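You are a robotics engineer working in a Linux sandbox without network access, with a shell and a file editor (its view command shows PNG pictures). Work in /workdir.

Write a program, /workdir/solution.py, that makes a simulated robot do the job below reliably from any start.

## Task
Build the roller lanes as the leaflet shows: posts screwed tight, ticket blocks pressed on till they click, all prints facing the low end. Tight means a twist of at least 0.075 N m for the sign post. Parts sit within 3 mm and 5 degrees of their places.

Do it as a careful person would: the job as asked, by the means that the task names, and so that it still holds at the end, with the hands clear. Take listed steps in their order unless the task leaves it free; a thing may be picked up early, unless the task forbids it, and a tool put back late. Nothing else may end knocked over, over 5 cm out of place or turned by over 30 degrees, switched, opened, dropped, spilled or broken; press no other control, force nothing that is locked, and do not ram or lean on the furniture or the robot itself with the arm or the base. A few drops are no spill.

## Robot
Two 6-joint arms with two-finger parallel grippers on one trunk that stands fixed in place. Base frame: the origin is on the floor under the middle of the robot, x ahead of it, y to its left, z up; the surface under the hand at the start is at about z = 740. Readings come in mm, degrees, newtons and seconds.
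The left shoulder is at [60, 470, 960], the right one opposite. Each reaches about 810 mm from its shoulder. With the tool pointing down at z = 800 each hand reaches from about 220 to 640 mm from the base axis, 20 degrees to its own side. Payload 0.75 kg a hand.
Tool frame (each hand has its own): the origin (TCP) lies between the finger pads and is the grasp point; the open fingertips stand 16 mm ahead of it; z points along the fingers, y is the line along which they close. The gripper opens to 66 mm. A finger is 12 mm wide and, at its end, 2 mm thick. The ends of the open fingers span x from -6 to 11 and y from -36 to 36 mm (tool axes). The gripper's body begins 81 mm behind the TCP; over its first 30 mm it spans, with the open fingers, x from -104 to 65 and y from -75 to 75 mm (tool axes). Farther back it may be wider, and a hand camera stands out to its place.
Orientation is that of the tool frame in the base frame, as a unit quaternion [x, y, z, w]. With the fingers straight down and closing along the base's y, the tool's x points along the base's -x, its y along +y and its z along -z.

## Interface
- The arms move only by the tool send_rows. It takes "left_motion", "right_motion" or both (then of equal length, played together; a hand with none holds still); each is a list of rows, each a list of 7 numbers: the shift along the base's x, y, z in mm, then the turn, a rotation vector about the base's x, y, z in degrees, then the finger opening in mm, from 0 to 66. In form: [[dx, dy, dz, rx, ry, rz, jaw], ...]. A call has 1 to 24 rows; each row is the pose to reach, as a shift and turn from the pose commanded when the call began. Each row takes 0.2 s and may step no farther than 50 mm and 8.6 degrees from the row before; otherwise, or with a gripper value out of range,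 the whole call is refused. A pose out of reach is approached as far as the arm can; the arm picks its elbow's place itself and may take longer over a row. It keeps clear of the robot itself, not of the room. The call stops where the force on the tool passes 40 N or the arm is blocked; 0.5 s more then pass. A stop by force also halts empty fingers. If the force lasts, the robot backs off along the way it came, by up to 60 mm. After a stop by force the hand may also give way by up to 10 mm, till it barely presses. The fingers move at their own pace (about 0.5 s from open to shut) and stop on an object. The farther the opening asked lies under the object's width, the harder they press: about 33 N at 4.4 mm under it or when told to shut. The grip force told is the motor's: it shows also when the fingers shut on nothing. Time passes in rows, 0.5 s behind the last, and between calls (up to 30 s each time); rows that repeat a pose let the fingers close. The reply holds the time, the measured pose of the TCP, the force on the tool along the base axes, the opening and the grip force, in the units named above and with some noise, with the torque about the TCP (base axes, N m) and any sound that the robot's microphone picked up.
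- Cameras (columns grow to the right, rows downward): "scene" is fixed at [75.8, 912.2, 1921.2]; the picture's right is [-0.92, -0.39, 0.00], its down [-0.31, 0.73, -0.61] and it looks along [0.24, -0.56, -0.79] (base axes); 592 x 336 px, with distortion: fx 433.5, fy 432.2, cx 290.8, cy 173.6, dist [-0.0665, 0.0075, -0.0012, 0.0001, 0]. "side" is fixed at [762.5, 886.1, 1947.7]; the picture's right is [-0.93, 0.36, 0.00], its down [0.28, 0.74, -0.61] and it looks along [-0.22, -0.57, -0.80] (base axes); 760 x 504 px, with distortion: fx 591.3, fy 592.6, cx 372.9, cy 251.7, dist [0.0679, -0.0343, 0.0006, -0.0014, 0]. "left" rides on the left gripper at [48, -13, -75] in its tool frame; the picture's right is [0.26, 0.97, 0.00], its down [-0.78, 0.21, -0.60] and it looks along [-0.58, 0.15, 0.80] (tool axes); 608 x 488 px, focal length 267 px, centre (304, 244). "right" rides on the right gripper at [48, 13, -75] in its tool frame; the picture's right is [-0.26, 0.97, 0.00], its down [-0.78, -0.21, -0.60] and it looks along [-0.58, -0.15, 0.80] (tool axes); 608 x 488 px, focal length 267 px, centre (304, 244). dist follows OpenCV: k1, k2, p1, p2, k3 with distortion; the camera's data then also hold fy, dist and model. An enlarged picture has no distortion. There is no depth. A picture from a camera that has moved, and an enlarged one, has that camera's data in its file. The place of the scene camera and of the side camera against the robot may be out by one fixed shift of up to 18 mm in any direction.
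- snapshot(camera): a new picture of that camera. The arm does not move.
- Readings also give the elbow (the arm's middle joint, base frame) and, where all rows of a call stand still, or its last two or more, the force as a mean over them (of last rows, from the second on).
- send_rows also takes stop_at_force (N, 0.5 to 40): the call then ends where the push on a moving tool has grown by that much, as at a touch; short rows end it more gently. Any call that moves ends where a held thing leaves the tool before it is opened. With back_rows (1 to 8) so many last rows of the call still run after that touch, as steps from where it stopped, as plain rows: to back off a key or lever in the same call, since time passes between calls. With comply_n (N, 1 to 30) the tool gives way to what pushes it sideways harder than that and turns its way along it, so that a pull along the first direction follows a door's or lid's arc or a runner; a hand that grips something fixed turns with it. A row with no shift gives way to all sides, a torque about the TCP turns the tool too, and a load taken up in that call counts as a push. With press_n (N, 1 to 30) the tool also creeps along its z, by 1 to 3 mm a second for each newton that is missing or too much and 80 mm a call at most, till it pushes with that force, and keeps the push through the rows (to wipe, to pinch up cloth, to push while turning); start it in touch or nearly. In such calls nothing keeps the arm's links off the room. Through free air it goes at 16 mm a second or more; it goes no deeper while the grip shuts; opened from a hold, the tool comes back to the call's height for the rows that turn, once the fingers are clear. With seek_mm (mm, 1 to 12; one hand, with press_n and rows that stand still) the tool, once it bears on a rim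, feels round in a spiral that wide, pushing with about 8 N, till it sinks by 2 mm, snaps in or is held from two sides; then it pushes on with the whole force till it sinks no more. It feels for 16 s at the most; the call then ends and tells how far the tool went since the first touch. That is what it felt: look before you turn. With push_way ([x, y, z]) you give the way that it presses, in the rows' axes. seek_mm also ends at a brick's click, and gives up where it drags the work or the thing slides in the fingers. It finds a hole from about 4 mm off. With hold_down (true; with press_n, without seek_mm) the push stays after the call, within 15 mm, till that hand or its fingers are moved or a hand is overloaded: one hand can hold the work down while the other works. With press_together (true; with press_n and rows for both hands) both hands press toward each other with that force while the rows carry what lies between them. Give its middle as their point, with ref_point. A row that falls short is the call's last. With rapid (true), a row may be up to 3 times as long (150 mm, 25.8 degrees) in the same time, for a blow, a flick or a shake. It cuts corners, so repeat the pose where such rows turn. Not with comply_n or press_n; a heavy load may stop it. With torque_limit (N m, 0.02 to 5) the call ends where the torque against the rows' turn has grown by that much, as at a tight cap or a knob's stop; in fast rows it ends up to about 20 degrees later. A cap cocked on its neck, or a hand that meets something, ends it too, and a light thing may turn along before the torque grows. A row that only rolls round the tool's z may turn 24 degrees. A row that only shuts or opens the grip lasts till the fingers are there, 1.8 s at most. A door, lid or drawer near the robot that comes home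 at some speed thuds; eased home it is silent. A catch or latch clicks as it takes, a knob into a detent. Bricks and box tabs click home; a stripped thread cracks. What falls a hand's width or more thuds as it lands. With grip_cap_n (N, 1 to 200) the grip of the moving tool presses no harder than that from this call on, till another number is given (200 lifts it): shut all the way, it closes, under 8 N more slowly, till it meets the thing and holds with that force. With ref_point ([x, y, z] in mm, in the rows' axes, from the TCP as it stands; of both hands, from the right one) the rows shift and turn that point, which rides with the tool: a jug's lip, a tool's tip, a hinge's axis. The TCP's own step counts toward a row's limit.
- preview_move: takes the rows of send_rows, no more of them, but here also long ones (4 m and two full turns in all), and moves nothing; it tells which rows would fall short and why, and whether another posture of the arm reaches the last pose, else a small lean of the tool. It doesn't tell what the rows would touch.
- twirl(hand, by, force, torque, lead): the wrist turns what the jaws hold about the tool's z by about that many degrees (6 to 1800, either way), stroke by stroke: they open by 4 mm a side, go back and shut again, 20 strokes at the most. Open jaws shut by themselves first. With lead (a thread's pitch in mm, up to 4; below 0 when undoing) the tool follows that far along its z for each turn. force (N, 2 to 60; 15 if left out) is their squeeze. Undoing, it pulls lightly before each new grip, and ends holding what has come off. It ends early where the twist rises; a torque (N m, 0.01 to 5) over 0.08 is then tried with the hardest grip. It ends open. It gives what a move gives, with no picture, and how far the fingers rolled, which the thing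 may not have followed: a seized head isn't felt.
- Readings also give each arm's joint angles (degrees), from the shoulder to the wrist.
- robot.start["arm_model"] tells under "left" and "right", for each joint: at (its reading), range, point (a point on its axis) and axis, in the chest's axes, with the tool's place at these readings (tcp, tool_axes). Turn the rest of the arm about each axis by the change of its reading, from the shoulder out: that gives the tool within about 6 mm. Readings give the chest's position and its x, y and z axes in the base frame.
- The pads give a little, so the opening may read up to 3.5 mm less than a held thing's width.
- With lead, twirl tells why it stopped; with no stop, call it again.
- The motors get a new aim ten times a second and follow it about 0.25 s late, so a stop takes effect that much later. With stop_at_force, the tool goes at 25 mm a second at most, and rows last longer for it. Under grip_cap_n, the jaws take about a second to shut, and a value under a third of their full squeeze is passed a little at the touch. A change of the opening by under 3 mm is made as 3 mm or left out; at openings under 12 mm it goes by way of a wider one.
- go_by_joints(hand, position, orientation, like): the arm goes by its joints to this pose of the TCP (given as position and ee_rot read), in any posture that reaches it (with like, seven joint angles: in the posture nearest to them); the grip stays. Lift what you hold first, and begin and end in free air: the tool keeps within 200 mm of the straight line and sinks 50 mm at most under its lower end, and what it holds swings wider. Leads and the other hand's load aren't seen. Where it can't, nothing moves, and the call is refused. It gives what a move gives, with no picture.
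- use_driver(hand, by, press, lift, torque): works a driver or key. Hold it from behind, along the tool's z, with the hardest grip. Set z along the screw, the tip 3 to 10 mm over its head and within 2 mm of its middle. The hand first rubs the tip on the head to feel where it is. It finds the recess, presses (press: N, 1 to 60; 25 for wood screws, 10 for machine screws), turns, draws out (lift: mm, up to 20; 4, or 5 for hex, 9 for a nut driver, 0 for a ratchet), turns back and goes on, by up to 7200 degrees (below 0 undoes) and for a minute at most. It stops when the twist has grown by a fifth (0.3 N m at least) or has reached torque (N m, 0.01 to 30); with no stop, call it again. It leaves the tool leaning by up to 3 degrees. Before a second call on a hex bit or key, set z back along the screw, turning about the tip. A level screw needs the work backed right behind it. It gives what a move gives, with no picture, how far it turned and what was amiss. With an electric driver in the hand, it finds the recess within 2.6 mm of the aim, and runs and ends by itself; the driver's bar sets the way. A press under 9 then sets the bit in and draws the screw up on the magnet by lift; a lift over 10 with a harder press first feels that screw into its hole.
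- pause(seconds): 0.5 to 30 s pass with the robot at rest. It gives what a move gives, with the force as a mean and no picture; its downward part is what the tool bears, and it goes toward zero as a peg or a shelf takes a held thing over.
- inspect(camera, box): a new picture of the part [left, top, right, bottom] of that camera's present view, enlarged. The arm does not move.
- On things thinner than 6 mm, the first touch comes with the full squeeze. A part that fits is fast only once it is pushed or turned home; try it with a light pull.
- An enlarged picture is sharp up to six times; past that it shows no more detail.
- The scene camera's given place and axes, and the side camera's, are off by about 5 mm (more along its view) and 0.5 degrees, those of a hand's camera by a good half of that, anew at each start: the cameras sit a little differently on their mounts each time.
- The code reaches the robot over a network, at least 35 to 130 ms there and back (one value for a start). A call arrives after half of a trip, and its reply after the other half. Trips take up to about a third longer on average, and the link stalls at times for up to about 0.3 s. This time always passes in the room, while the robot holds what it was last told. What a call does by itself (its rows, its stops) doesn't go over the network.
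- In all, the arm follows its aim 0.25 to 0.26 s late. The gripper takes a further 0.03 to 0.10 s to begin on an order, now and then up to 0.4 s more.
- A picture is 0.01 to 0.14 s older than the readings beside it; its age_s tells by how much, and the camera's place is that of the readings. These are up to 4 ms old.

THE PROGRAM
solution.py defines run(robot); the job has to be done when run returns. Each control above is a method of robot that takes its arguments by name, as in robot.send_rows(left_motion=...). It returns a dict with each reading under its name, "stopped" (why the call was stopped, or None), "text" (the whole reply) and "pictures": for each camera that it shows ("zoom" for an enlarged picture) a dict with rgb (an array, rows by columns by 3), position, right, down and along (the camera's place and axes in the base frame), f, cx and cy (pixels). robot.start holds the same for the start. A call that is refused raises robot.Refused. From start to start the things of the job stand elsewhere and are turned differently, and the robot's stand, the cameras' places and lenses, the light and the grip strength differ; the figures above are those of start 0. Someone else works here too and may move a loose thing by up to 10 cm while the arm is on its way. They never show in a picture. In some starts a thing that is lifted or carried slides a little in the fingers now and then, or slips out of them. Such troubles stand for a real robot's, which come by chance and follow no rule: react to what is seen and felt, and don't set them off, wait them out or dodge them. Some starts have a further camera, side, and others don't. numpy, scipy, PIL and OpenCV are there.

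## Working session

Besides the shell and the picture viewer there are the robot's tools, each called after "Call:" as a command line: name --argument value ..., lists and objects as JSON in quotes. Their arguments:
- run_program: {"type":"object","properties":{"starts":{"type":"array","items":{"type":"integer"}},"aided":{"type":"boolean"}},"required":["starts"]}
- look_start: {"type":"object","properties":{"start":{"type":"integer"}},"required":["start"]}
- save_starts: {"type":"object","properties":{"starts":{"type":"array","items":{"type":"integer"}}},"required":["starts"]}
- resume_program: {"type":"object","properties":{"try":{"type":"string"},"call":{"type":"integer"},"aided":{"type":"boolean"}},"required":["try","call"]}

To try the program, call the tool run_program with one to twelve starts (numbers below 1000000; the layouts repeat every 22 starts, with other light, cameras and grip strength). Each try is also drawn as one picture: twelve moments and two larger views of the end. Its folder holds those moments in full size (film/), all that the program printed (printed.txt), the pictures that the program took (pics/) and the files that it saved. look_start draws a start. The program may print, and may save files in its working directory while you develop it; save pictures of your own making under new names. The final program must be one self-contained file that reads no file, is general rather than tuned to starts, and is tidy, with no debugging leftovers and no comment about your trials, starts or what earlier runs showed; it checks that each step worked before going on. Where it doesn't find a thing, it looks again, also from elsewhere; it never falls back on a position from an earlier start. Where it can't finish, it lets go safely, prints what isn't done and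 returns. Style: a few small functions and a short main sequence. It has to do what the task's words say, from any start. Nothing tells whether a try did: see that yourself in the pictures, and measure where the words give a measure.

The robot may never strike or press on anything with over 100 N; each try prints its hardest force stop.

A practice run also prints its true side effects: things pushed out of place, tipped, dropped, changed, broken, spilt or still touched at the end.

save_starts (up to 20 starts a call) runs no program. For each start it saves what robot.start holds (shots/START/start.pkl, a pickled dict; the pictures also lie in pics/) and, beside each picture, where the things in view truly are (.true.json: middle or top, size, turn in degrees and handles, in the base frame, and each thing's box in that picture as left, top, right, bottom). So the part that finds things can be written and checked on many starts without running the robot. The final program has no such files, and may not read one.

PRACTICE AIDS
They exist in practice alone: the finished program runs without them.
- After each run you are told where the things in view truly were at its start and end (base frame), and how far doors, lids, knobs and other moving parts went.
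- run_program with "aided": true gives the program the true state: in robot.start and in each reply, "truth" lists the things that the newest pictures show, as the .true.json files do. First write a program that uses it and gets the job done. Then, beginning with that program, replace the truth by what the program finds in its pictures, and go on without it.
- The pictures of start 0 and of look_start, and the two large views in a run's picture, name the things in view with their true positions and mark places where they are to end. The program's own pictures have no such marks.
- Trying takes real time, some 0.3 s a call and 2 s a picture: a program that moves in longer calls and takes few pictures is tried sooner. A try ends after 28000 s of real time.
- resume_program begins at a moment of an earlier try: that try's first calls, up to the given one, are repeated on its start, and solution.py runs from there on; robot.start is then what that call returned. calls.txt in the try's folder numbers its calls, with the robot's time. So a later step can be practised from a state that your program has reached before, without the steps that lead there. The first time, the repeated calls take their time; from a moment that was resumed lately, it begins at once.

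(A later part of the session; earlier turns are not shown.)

```bash
cd /workdir; cp -r src bak/src_r45; wc -l src/*.py dev/*.py; cat src/k_skills.py
```

```text
   102 src/a_geom.py
    97 src/b_shapes.py
    44 src/c_parts.py
   212 src/d_arm.py
   200 src/e_sight.py
    30 src/f_calib.py
   165 src/g_world.py
   204 src/h_find.py
   210 src/i_plan.py
   348 src/j_bench.py
   322 src/k_skills.py
   224 src/l_fasten.py
   106 src/m_main.py
    47 dev/base0.py
    84 dev/base1.py
    15 dev/chaos.py
   101 dev/common.py
    27 dev/e1.py
    18 dev/e10.py
    14 dev/e11.py
    11 dev/e12.py
     6 dev/e13.py
    25 dev/e14.py
     5 dev/e15.py
    13 dev/e16.py
    39 dev/e2.py
    24 dev/e20.py
    37 dev/e3.py
    18 dev/e4.py
    25 dev/e5.py
    19 dev/e6.py
    21 dev/e7.py
    13 dev/e8.py
    13 dev/e9.py
     1 dev/sidetest.py
    23 dev/stoptest.py
  2863 total


# ---------------------------------------------------------------- handling

BETWEEN = (152, 70, 456, 314)


def withdraw(arm):
    arm.line(backed(arm.tool, 20), pace=6)
    arm.line(raised(arm, arm.tool, 50))


def close_on(arm, tool, opening, width, name, askance=0):
    """Moves in along the fingers and shuts them on something of a known width."""
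    arm.grip(opening)
    arm.line(backed(tool, 16), pace=15)
    arm.approach(backed(tool, 12), within=0.8, tries=4, way=tool[:3, 2])
    arm.advance(backed(tool, 12), tool, 5)
    say("  at grip", arm.miss(tool))
    if length(arm.miss(tool)) > 7:
        raise Trouble("something is in the way to the %s" % name)
    with suppress(Trouble):
        arm.grip(0)
    state(arm, "  shut")
    if not max(width - 4, 1.2) < arm.width < width + (2.5 + askance / 3) * (name != "roller"):
        raise Trouble("the fingers missed the %s" % name)


def pick(bench, thing, grip):
    """Looks at a part, takes it and lifts it. A grip from aslant goes down till a finger touches the table."""
    arm, kind, relief, holder = grip.arm, thing.kind, bench.relief(), thing.fixture
    hovers = (raised(arm, backed(askew(kind, thing.place, grip.k, grip.nudge), 55), up) for up in range(0, 200, 15))
    bench.park(bench.other(arm))
    arm.grip(66)
    bench.go(arm, next(tool for tool in hovers if relief.admits(tool, 66, 8)))
    if holder:
        place = sight_fixture(bench, snap(arm), holder) @ thing.local
    else:
        place = thing.local = sight_part([snap(arm)], thing, bench.hiders(thing.middle, thing))
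    tool = askew(kind, place, grip.k, grip.nudge)
    room = bench.relief(thing).room(carry(tool, fingers(grip.opening).cloud), 0)
    sink = np.clip(room + 1, 0, 3) if grip.nudge[1] and room < 6 else 0
    bench.forget(thing)
    close_on(arm, shifted(tool, -sink * UP), grip.opening, kind.widths[grip.k], kind.name, length(grip.nudge))
    bench.things.append(thing)
    thing.fixture, thing.grip, thing.stray = arm, kind.grips[grip.k], False
    thing.local = inverse(thing.grip) if grip.nudge.any() else inverse(arm.tool) @ place
    arm.line(raised(arm, arm.tool, min(kind.entry + 12, 24) if holder else 12), pace=4)
    state(arm, "  lifted")
    arm.line(raised(arm, arm.tool, 40))
    if grip.nudge.any():
        sight_held(bench, [snap(arm)], thing)


def hand_over(bench, thing, offer, k, taker):
    giver, kind = thing.fixture, thing.kind
    bench.park(taker)
    bench.go(giver, offer)
    sight_held(bench, [snap(giver)], thing)
    taker.grip(66)
    bench.go(taker, backed(thing.place @ kind.grips[k], 55))
    place = sight_part([snap(taker)], thing, [(hand(round(giver.width)), giver.tool)], (4, 4, 4, 1.5, 1.5, 1.5))
    close_on(taker, place @ kind.grips[k], kind.opening(k), kind.widths[k], kind.name)
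    thing.local, thing.fixture, thing.grip = inverse(taker.tool) @ place, taker, kind.grips[k]
    giver.grip(min(giver.width + 16, 66))
    giver.line(backed(giver.tool, 60), pace=10)
    state(taker, "  has it")
    bench.park(giver)


def best_place(arm, thing, places, relief):
    """Of some places for a held part, the one that suits the hand best, and its cost."""
    tools = places @ inverse(thing.local)
    costs, opening = strain(arm, tools, thing.kind.entry + 15), min(round(arm.width) + 6, 66)
    for margin, least, toll in ((2, 0.5, 0), (0, -1.5, 2)):
        for n, in cheapest(costs, DEAR + 2):
            if relief.admits(tools[n], opening, least, margin):
                return places[n], costs[n] + toll
    return None, np.inf


def lower(arm, tool, point, height, push=0, play=np.inf):
    """Comes in line over a pose and goes down in stages till the hand is held up; gives the height that is left."""
    arm.line(shifted(tool, (height + 9) * UP))
    arm.approach(shifted(tool, height * UP), point)
    say("  over", arm.miss(shifted(tool, height * UP), point), turn_of(tool @ inverse(arm.tool)))
    if length(arm.miss(tool, point)[:2]) > play:
        return height
    stages = np.linspace(height, -3, int(height / 7) + 2)
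    for above, below in zip(stages, stages[1:]):
        arm.advance(shifted(tool, above * UP), shifted(tool, below * UP), 3)
        say("    stage %.1f" % below, arm.miss(shifted(tool, below * UP), point), arm.force)
        if -arm.miss(tool, point)[2] > below + (4 if arm.force[2] > 5 else 9):
            break
    if push:
        arm.press(-push * UP, point)
    state(arm, "  lowered %s" % arm.miss(tool, point))
    return -arm.miss(tool, point)[2]


def jiggle(arm, way, height):
    """Swings the wrist to and fro along a way, ever wider, till a held part slips off an edge; then goes down."""
    here, aim = arm.tool, arm.aim
    swing = arm.joints(about(backed(here, HAND)[:3, 3], np.cross(here[:3, 2], way)) @ here) - arm.joints(here)
    for degrees in (0.7, -0.7, 1.3, -1.3, 2, -2, 0):
        arm.send(np.linspace(arm.aim, aim + degrees * swing, 5)[1:])
        state(arm, "    jiggle %.1f %.1f %s" % (degrees, -arm.miss(here) @ way, arm.miss(here)))
        if arm.miss(here)[2] > 2:
            arm.send([aim + degrees / 2 * swing])
            return arm.advance(here, shifted(here, -height * UP), 3)


def press_till_click(arm, tool, point, most):
    """Presses down harder and harder till there is a click, as long as the hand keeps near its pose."""
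    with suppress(Trouble):
        for force in range(9, most + 1, 3):
            if not arm.snapped and length(arm.miss(tool, point)) < 4.5:
                arm.press(-force * UP, point)
                state(arm, "  press %d %s" % (force, arm.miss(tool, point)))


def stands_beside(arm, post, place):
    """Whether a held post has come down beside its stud."""
    fit = fit_held([snap(arm, BETWEEN), snap(arm)], post.shape.at(post.local), arm.tool)
    say("  foot %.2f" % fit.share, (fit.place @ post.local - place)[:3, 3])
    return fit.share > DOUBTFUL and length((fit.place @ post.local - place)[:2, 3]) > 7.5


def insert(bench, thing, seat, aside):
    """Carries a held part over its seat on the deck, lowers it and lets go; gives whether it went in."""
    arm, kind, deck, relief = thing.fixture, thing.kind, bench.one("deck"), bench.relief()
    bench.go(arm, raised(arm, deck.place @ seat @ inverse(thing.local), kind.entry + 25))
    views = [snap(arm, BETWEEN), snap(arm)]
    sight_held(bench, views, thing)
    place = sight_fixture(bench, views[1], deck) @ pose((*aside, 0)) @ seat
    if best_place(arm, thing, place[None], relief)[0] is None:
        return False
    tool, arm.snapped = place @ inverse(thing.local), False
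    left = lower(arm, tool, thing.local[:3, 3], kind.entry + 6, kind.push, 3.3)
    if kind.shape is STOP and 7 < left < 22:
        jiggle(arm, place[:3, 0], left - 3)
        state(arm, "  jiggled %s" % arm.miss(tool, thing.local[:3, 3]))
    elif not (-7 < left < kind.home or arm.snapped) or kind.shape is POST and stands_beside(arm, thing, place):
        show([snap(arm)], [])
        arm.relax()
        arm.line(shifted(tool, (kind.entry + 12) * UP), pace=5)
        return False
    if kind.shape is BLOCK:
        press_till_click(arm, tool, thing.local[:3, 3], 18)
    thing.local, thing.fixture = seat, deck
    let_go(arm, relief)
    thing.fast = arm.snapped
    check_seat(bench, arm, thing)
    return True


def check_seat(bench, arm, thing):
    view = snap(arm)
    seat = sight_fixture(bench, view, thing.fixture) @ thing.local
    hiders = [(bench.whole(thing.fixture, thing), seat @ inverse(thing.local))]
    fit = Fit([view], thing.shape, seat, (1, 1, 4, 2, 2, 2), (8, 5, 3, 2, 2), hiders)
    say("  seat", thing.kind.name, "%.2f" % fit.share, fit.count, step_of(inverse(seat) @ fit.place))
    show([view], [(thing.shape, fit.place)], hiders)
    off = abs(step_of(inverse(seat) @ fit.place))
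    if fit.share > 0.7 and off[5] > 4 and not thing.fast:
        take_off(bench, thing, fit.place)
    if (fit.share < 0.45 or (off > (2.5, 2.5, 8.5, 4.5, 4.5, 4.5)).any()) and not thing.fast:
        bench.forget(thing)
        raise Trouble("the %s doesn't sit well" % thing.kind.name)


def take_off(bench, thing, place):
    """Takes a part off the deck that has gone on badly, for a fresh start."""
    thing.local, thing.fixture, thing.stray = place, None, True
    move_aside(bench, thing)
    raise Trouble("the %s went on badly" % thing.kind.name)


def let_go(arm, relief):
    openings = [min(round(arm.width) + play, 66) for play in (14, 11, 8)]
    arm.relax()
    arm.grip(next((opening for opening in openings if relief.admits(arm.tool, opening, -1)), openings[-1]))
    withdraw(arm)


def free_spots(bench, thing, arm, avoid=0):
    """Flat poses on the table, near an arm, that leave a part well away from all else."""
    near_deck = grown(heights(bench.all("deck")), 50) > TABLE
    taken = (heights(bench.lying(thing), bench.ground) > TABLE) | (bench.table == 0) | (avoid > 0) | near_deck
    room = CELL * cv2.distanceTransform(np.uint8(~taken), cv2.DIST_L2, 5)
    spots = GRID[::10, ::10][room[::10, ::10] > length(thing.shape.cloud - thing.kind.middle).max() + 20]
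    costs = abs(length((spots - arm.shoulder)[:, :2]) - 400) + length((spots - thing.middle)[:, :2]) / 4
    places = [flat(*spot[:2], TABLE, yaw) for spot in spots[np.argsort(costs)[:12]] for yaw in range(0, 360, 45)]
    return np.reshape(places, (-1, 4, 4))


def lay_down(bench, thing, place):
    arm, relief = thing.fixture, bench.relief()
    bench.go(arm, raised(arm, place @ inverse(thing.local), 35))
    with suppress(Trouble):
        sight_held(bench, [snap(arm)], thing)
    lower(arm, place @ inverse(thing.local), thing.local[:3, 3], 8)
    thing.local, thing.fixture = shifted(place, (thing.place - place)[:3, 3] * [1, 1, 0]), None
    let_go(arm, relief)


def get_rid_of(bench, thing):
    """Lays a held part on the table in any way that the grip allows, or lets go of it as low as the hand gets."""
    ways = (np.array(thing.kind.rests)[:, None] @ thing.kind.same).reshape(-1, 1, 4, 4)
    places = (free_spots(bench, thing, thing.fixture) @ ways).reshape(-1, 4, 4)
    for height in (0, 3, 6, 12, 24, 36, 48):
        place, _ = best_place(thing.fixture, thing, pose(height * UP) @ places, bench.relief())
        if place is not None:
            return lay_down(bench, thing, place)
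    raise Trouble("no room to lay the %s down" % thing.kind.name)


def shove(bench, thing):
    """Pushes a part that can't be taken toward the open, with the shut finger tips; gives whether there was a way."""
    relief, around = bench.relief(), bench.relief(thing)
    inland = 1 - grown(1 - bench.table, 40)
    ways = ((arm, tool, tip, push) for start, push in shoves(thing, around.tops[0])
            if under(inland, thing.middle + push) for arm, tool, tip in pokes(bench.arms, start, push))
    for arm, tool, tip, push in ways:
        if relief.admits(tool, 0) and all(around.admits(shifted(tool, share * push), 0) for share in (0.3, 0.6, 1)):
            say("shove", arm.side, carry(tool, tip), push)
            bench.park(bench.other(arm))
            arm.grip(0)
            bench.go(arm, raised(arm, tool, 45))
            bench.forget(thing)
            if lower(arm, shifted(tool, 3 * UP), tip, 18) < 3:
                arm.advance(tool, shifted(tool, push), 4)
                state(arm, "  shoved %s" % arm.miss(shifted(tool, push)))
            arm.relax()
            withdraw(arm)
            return True
    return False


def in_the_way(bench, thing):
    """The loose part that lies most in the way of the nearer hand."""
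    front = thing.middle + 60 * unit((bench.nearer(thing).shoulder - thing.middle) * [1, 1, 0])
    gaps = {other: length(carry(other.place, other.shape.cloud) - front).min() for other in bench.loose()}
    return min((other for other in gaps if other is not thing and gaps[other] < 150), key=gaps.get, default=None)


def move_aside(bench, thing, ways=None, avoid=0, others=2):
    """Takes a part and lays it down elsewhere, if need be after some others; gives whether that could be done.

    It comes to lie in one of some ways, or else as it lies now.
    """
    rest = inverse(flat(*thing.middle[:2], carry(thing.place, thing.shape.cloud)[:, 2].min())) @ thing.place
    spots = np.vstack([free_spots(bench, thing, arm, avoid) for arm in bench.arms])
    places = np.vstack([spots @ way for way in ways or (thing.kind.rests if thing.stray else [rest])])
    sets = [Sets(arm, thing.kind, places, bench.relief(thing)) for arm in bench.arms]
    _, grip = choose(bench, [thing], sets)
    if grip:
        pick(bench, thing, grip)
        lay_down(bench, thing, ready(bench, thing, sets))
        return True
    other = others and in_the_way(bench, thing)
    return other and move_aside(bench, other, None, avoid, 0) and move_aside(bench, thing, ways, avoid, others - 1)


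def choose(bench, things, sets):
    """The part that is easiest to bring to a place and its first grip, if there is one."""
    ways, best = [sets], (2 * DEAR, things[0], None)
    for _ in range(2):
        ways.append([Relay(arm, onward) for arm, onward in zip(bench.arms, ways[-1][::-1])])
    for nudged, hops, enough in ((0, 0, 1.2), (0, 1, 3.5), (1, 0, 4), (1, 1, 6), (0, 2, 9), (1, 2, 12)):
        for thing, onward in itertools.product(things, ways[hops]):
            if best[0] > enough:
                cost, grip = plan(Takes(onward.arm, thing, bench.relief(thing), nudged), onward, best[0])
                best = (cost, thing, grip) if grip else best
    if best[2]: say("plan", best[1].kind.name, best[1].middle, "%.1f" % best[0], best[2].arm.side, best[2].nudge, step_of(best[1].kind.grips[best[2].k]))
    return best[1:]


def ready(bench, thing, sets):
    """Passes a held part between the hands till one can set it down well; gives the place for that."""
    for passes in range(4):
        arm = thing.fixture
        place, cost = best_place(arm, thing, sets[0].places, sets[0].relief)
        own, other = sets[::arm.sign]
        ways = (meeting(arm, thing.local, arm.width, onward) for onward in (other, Relay(other.arm, own)))
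        way = next((way for way in ways if way[0] + 2 < cost), None) if cost > 3.5 and passes < 3 else None
        if not way:
            break
        say("hand over", cost, way[0], step_of(way[1]), step_of(thing.kind.grips[way[2]]))
        hand_over(bench, thing, *way[1:], other.arm)
    if place is None:
        get_rid_of(bench, thing)
        raise Trouble("the %s can't be set down in this grip" % thing.kind.name)
    say("insert", arm.side, "%.1f" % cost)
    return place


def install(bench, kind, seat):
    """Brings a part of a kind into a seat on the deck, by way of the other hand if need be."""
    deck = bench.one("deck")
    base = inverse(deck.place)
    things = [thing for thing in bench.all(kind.name) if thing.fixture is not deck]
    if not things:
        raise Trouble("no %s is to be found" % kind.name)
    strays = [thing for thing in things if thing.stray]
    sets = [Sets(arm, kind, deck.place @ seat @ kind.same, bench.relief(*strays)) for arm in bench.arms]
    thing = next((thing for thing in things if thing.fixture in bench.arms), None)
    if not thing:
        for unread in (thing for thing in things if not thing.examined):
            examine(bench, unread)
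        thing, grip = choose(bench, strays or things, sets)
        if not grip and strays and len(things) > 1 and not bench.by_deck(thing):
            bench.forget(thing)
            return install(bench, kind, seat)
        if not grip:
            moved = move_aside(bench, thing, kind.rests[:1]) or shove(bench, thing)
            raise Trouble("the %s lay badly" % kind.name if moved else "the %s is out of reach" % kind.name)
        pick(bench, thing, grip)
    for aside in ((0, 0), (0, 0), (1.5, 0), (-1.5, 0), (0, 2), (0, -2), (3, 0), (-3, 0)):
        if insert(bench, thing, base @ ready(bench, thing, sets), aside):
            return
    raise Trouble("the %s doesn't go in" % kind.name)
```

```bash
cd /workdir; cat src/m_main.py src/g_world.py
```

```text
# ---------------------------------------------------------------- the job

ATTEMPTS = 16


def stand_back(bench):
    """Frees both hands from whatever they were doing; only a part from the holder that is needed next stays held."""
    for arm in sorted(bench.arms, key=lambda arm: bool(bench.held(arm))):
        with suppress(Trouble):
            arm.mishaps.append(arm.tool)
            arm.relax()
            if bench.held(arm) and arm.width < 1.2:
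                bench.forget(bench.held(arm))
            if bench.held(arm):
                arm.line(raised(arm, arm.tool, 40), pace=6)
            elif length(arm.miss(arm.home)) > 30:
                arm.grip(min(arm.width + 12, 66) if arm.jaw == 0 else arm.jaw)
                withdraw(arm)
    for arm in bench.arms:
        thing = bench.held(arm)
        needed = thing and thing.kind.name in SEATS["holder"] and thing.kind is undone(bench)[0][0]
        if thing and not (needed and bench.troubles < 2):
            get_rid_of(bench, thing)
        bench.park(arm)
        arm.grip(0 if bench.held(arm) else 66)


def look_over(bench):
    """Finds out anew where everything is; the first time the arms are calibrated as well."""
    if bench.things:
        stand_back(bench)
    else:
        for arm in bench.arms:
            snap(arm)
            arm.swing(arm.home)
    views = overview(bench)
    for arm in bench.arms:
        balance(arm, views)
    if not bench.things:
        learn_arms(bench, views)
    find_missing(bench, views, take_stock(bench, views))
    checkpoint(bench, "stock")


def undone(bench):
    """The steps of the leaflet that are still open: the kind of part, its seat and the part if it is in there."""
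    return [(kind, seat, part) for kind, seat, part in bench.seats(bench.one("deck"))
            if not part or (kind.name in FASTENINGS and not part.fast)]


def check_unit(bench):
    """Looks at the finished unit from all sides; a part that has left its seat since counts as lost."""
    deck = bench.one("deck")
    views = look_round(bench, deck.middle)
    for kind, _, part in bench.seats(deck):
        score, place = make_out(views, kind, [part.place], bench.hiders(part.middle, part))
        say("  check", kind.name, "%.2f" % score, kind.sits(place, part.place), step_of(inverse(part.place) @ place))
        if not (part.fast or score > -9):
            bench.forget(part)
    show(views[::4], [(bench.whole(deck), deck.place)])
    if undone(bench):
        raise Trouble("the %s has left its seat" % undone(bench)[0][0].name)


def build(bench):
    if undone(bench) and not any(map(bench.held, bench.arms)):
        make_room(bench, undone(bench)[0][0])
        checkpoint(bench, "deck")
    while steps := undone(bench):
        kind, seat, part = steps[0]
        if part:
            FASTENINGS[kind.name](bench, part)
        else:
            install(bench, kind, seat)
        if part and not part.fast:
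            raise Trouble("the %s isn't fast" % kind.name)
        bench.troubles = 0
        checkpoint(bench, kind.name)
    check_unit(bench)
    for arm in bench.arms:
        bench.park(arm)


def give_up(bench):
    """Lays down what is held, takes the hands away and tells what is left to do."""
    with suppress(Exception):
        stand_back(bench)
    steps = undone(bench) if bench.all("deck") else []
    words = [("fasten " if part else "set ") + kind.name for kind, _, part in steps]
    print("Not done:", ", ".join(words) or ("taking the hands away" if bench.all("deck") else "the whole job"))


def run(robot):
    bench = Bench(robot)
    for _ in range(ATTEMPTS):
        try:
            look_over(bench)
            return build(bench)
        except Exception as trouble:
            print("Trouble:", trouble)
            bench.troubles += 1
        if bench.troubles == len(HEADINGS):
            break
    give_up(bench)


# ---------------------------------------------------------------- the things on the table

PALM_SPANS = [((-30, 30), (-75, 75), (-111, -78)), ((-28, 28), (-58, 58), (-78, -62)),
              ((-104, -30), (-25, 25), (-135, -81)), ((30, 66), (-32, 32), (-100, -64)),
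              ((-42, 42), (-42, 42), (-235, -111))]
PALM = Shape([corners(*spans) for spans in PALM_SPANS])
PALM_POINTS = np.vstack([corners(*(np.linspace(a, b, (b - a) // 26 + 2) for a, b in spans)) for spans in PALM_SPANS])


@lru_cache(maxsize=32)
def hand(opening):
    return fingers(opening) + PALM


def apart(one, here, other, there):
    """About how far two shapes are from each other."""
    into = inverse(here) @ there
    return min(one.distance(carry(into, other.cloud)).min(), other.distance(carry(inverse(into), one.cloud)).min())


def spins(axis, step):
    return np.array([pose(by=axis * degrees) for degrees in range(0, 360, step)])


def pinch(points, axis, width, depth, cost=0.0, rolls=(np.eye(4),), step=10):
    """Grips that close along an axis, from all sides: the tool's pose, the point held, the width and a cost."""
    first = np.cross(axis, Z if axis[2] == 0 else X)
    frame = pose(by=np.column_stack([first, axis, np.cross(first, axis)]))
    flips = spins(Z, 180) if len(rolls) == 1 else [np.eye(4)]
    return [(roll @ pose(point) @ frame @ flip @ tilt @ pose((-2.5, 0, -depth)), point, width, cost)
            for point in points for roll in rolls for flip in flips for tilt in spins(Y, step)]


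class Kind:
    """A sort of thing: its shape, its colours, how it can lie, its way into its seat, its grips and symmetries.

    The way is the height at which it enters, the height under which it is home, and the push that it may need.
    A mark is a patch on a face (its middle and two half sides) that bears a print or a hole (1) or is plain (-1).
    """

    def __init__(self, name, shape, colours, rests=(0 * X,), way=(0, 0, 0), grips=(), same=(np.eye(4),), marks=()):
        self.name, self.shape, self.colours, (self.entry, self.home, self.push) = name, shape, colours.split(), way
        self.same, self.marks, self.unusual = np.array(same), marks, 0.25 * (name == "header")
        self.painted = Shape(shape.solids[1:]) if name == "stop" else shape
        self.middle, self.pivot = ((cloud.min(0) + cloud.max(0)) / 2 for cloud in (shape.cloud, self.painted.cloud))
        self.rests = [pose(by=by) @ pose(-self.pivot) for by in rests]
        self.rests = [shifted(rest, -carry(rest, shape.cloud)[:, 2].min() * UP) for rest in self.rests]
        self.grips, self.points, self.widths, self.costs = (np.array([grip[k] for grip in grips]) for k in range(4))

    @cached_property
    def likeness(self):
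        """For each grip a number that it shares with those that the part's symmetry makes the same."""
        alike = (self.same[:, None] @ self.grips).reshape(len(self.same), -1, 16)
        return (alike @ np.sqrt(np.arange(2, 18))).min(0).round(3)

    def sits(self, place, seat):
        """Whether a part in this pose is true in a seat, if not yet quite down."""
        points = carry(inverse(seat) @ place, self.shape.cloud)
        rise = np.clip((points - self.shape.cloud)[:, 2].mean(), 0, self.home)
        return self.shape.distance(points - rise * Z).max() < 4

    def opening(self, k, play=12):
        return min(self.widths[k] + play, 66)

    @lru_cache(maxsize=None)
    def fits(self, k):
        """Whether the open hand in this grip stays clear of the part itself."""
        return apart(hand(self.opening(k)), self.grips[k], self.shape, np.eye(4)) > 1.5


ROLLS, SPINS = spins(X, 15), spins(Z, 15)
BLOCK_GRIPS = (pinch([(0, 0, 21)], Y, 18, 6) + pinch([(x, 0, 24) for x in (-18, -9, 0, 9, 18)], Y, 18, 8, 0.4)
               + pinch([(x, 0, 28) for x in (-12, 0, 12)], Y, 18, 10, 1, step=5)
               + pinch([(x, 0, 16) for x in (-18, 0, 18)], Z, 32, 11, 0.2)
               + pinch([(x, y, 16) for x in (-18, 0, 18) for y in (-4, 4)], Z, 32, 11, 0.7)
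               + pinch([(x, y, 16) for x in (-24, 24) for y in (-3, 3)], Z, 32, 11, 1.2)
               + pinch([(0, y, 16) for y in (-3, 3)], X, 60, 11, 2))
BLOCK_RESTS = [0 * X, 90 * X, 90 * Y, 180 * X, -90 * X, -90 * Y]
BLOCK_MARKS = [((0, -9, 16), 24 * X, 12 * Z, 1), ((0, 9, 16), 12 * Z, 24 * X, -1),
               ((0, 0, 0), 5 * Y, 9 * X, 1), ((0, 0, 32), 9 * X, 5 * Y, -1)]
KINDS = {kind.name: kind for kind in (
    Kind("deck", DECK, "dark grey"),
    Kind("mat", TRAY, "blue white"),
    Kind("holder", HOLDER, "blue grey dark red"),
    Kind("post", POST, "pale grey dark", [90 * X], (11.5, 7.5, 7), same=SPINS,
         grips=pinch([(0, 0, 70)], Y, 15, 6, 0, SPINS) + pinch([(0, 0, 92), (0, 0, 44)], Y, 15, 6, 0.3, SPINS)
         + pinch([(0, 0, 25)], Y, 15, 6, 1, SPINS)),
    Kind("rail", RAIL, "pale grey dark", [90 * Y, -90 * Y], (11, 2.5, 8),
         grips=pinch([(0, 12, 27), (0, -36, 22)], X, 16, 5) + pinch([(0, 60, 32), (0, -78, 42)], X, 16, 5, 0.8)
         + pinch([(0, 12, 20)], Z, 40, 10, 1)),
    Kind("roller", ROLLER, "white", way=(24.5, 9, 0), same=np.concatenate([ROLLS, ROLLS @ flat(0, 0, 0, 180)]),
         grips=pinch([(0, 0, 0)], Y, 22, 9.5, 0, ROLLS) + pinch([(0, 0, 0)], Y, 22, 13, 0.5, ROLLS)
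         + pinch([(-22, 0, 0), (22, 0, 0)], Y, 22, 13, 0.8, ROLLS)),
    Kind("stop", STOP, "red", [90 * X], (50.5, 9, 0), same=spins(Z, 180),
         grips=pinch([(0, 0, 42)], Y, 9, 7) + pinch([(-24, 0, 42), (24, 0, 42)], Y, 9, 7, 0.8)
         + pinch([(-30, 0, 30), (0, 0, 30), (30, 0, 30)], Z, 60, 14, 1)),
    Kind("yellow block", BLOCK, "yellow", BLOCK_RESTS, (12, 5, 6), BLOCK_GRIPS, marks=BLOCK_MARKS),
    Kind("orange block", BLOCK, "orange", BLOCK_RESTS, (12, 5, 6), BLOCK_GRIPS, marks=BLOCK_MARKS),
    Kind("header", HEADER, "navy", [0 * X, 90 * X, -122 * X], (19, 8, 0),
         marks=[((0, -14, 25), 75 * X, 12 * Z, 1), ((0, -10, 28), 9 * Z, 75 * X, -1)],
         grips=pinch([(0, -12, 34)], Y, 4, 4) + pinch([(-35, -12, 34), (35, -12, 34)], Y, 4, 4, 0.5)
         + pinch([(-70, -12, 34), (70, -12, 34)], Y, 4, 4, 1.2)
         + pinch([(x, -11, 25) for x in (-40, 0, 40)], Z, 50, 5, 1)
         + pinch([(x, -8, 25) for x in (-40, 0, 40)], Z, 50, 10, 2.5)
         + pinch([(x, -12, 43) for x in (-50, 0, 50)], Y, 4, 6, 1.5)))}


class Thing:
    """A part or a fixture; one that sits in a fixture or a hand has its pose given in that one's frame."""

    def __init__(self, kind, local, fixture=None, stray=False):
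        self.kind, self.shape, self.local, self.fixture = kind, kind.shape, local, fixture
        self.examined, self.stray, self.fast, self.grip = not kind.marks, stray, False, None

    @property
    def place(self):
        return self.fixture.place @ self.local if self.fixture else self.local

    @property
    def middle(self):
        return carry(self.place, self.kind.middle)


CORNER, CELL, SIZE = np.array([100.0, -850.0]), 2.0, np.array([425, 850])
GRID = np.dstack([*np.meshgrid(*(CORNER[k] + CELL * np.arange(SIZE[k]) for k in (0, 1))), np.zeros(SIZE[::-1])])


def cells(points):
    return np.rint((points[..., :2] - CORNER) / CELL).clip(0, SIZE - 1).astype(np.int32)


def under(image, points):
    return image[tuple(cells(points).T[::-1])].T


def grown(image, by):
    return cv2.dilate(image, cv2.getStructuringElement(cv2.MORPH_ELLIPSE, (2 * round(by / CELL) + 1,) * 2))


def heights(things, ground=TABLE):
    result = np.full(SIZE[::-1], ground, np.float32)
    solids = [carry(thing.place, solid) for thing in things for solid in thing.shape.solids]
    for solid in sorted(solids, key=lambda s: s[:, 2].max()):
        cv2.fillConvexPoly(result, cv2.convexHull(cells(solid)), solid[:, 2].max())
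    return result


class Relief:
    """The heights of things over the table and the shapes in the air, for a quick test of where a hand may be."""

    def __init__(self, things, ground, aloft=()):
        tops = heights(things, ground)
        self.tops, self.aloft = {margin: grown(tops, margin) for margin in (0, 2, 4, 10)}, aloft

    def room(self, points, margin=10):
        """How far some points keep above all that is there, or within a margin beside them."""
        above = points[:, 2] - under(self.tops[margin], points)
        beside = [shape.distance(carry(inverse(at), points)).min() for shape, at in self.aloft]
        return min([above.min(initial=np.inf), *beside])

    def admits(self, tool, opening, least=0.5, margin=2):
        return (self.room(carry(tool, fingers(opening).cloud), margin) > least
                and self.room(carry(tool, PALM_POINTS), 10 if margin else 4) > 5)
```

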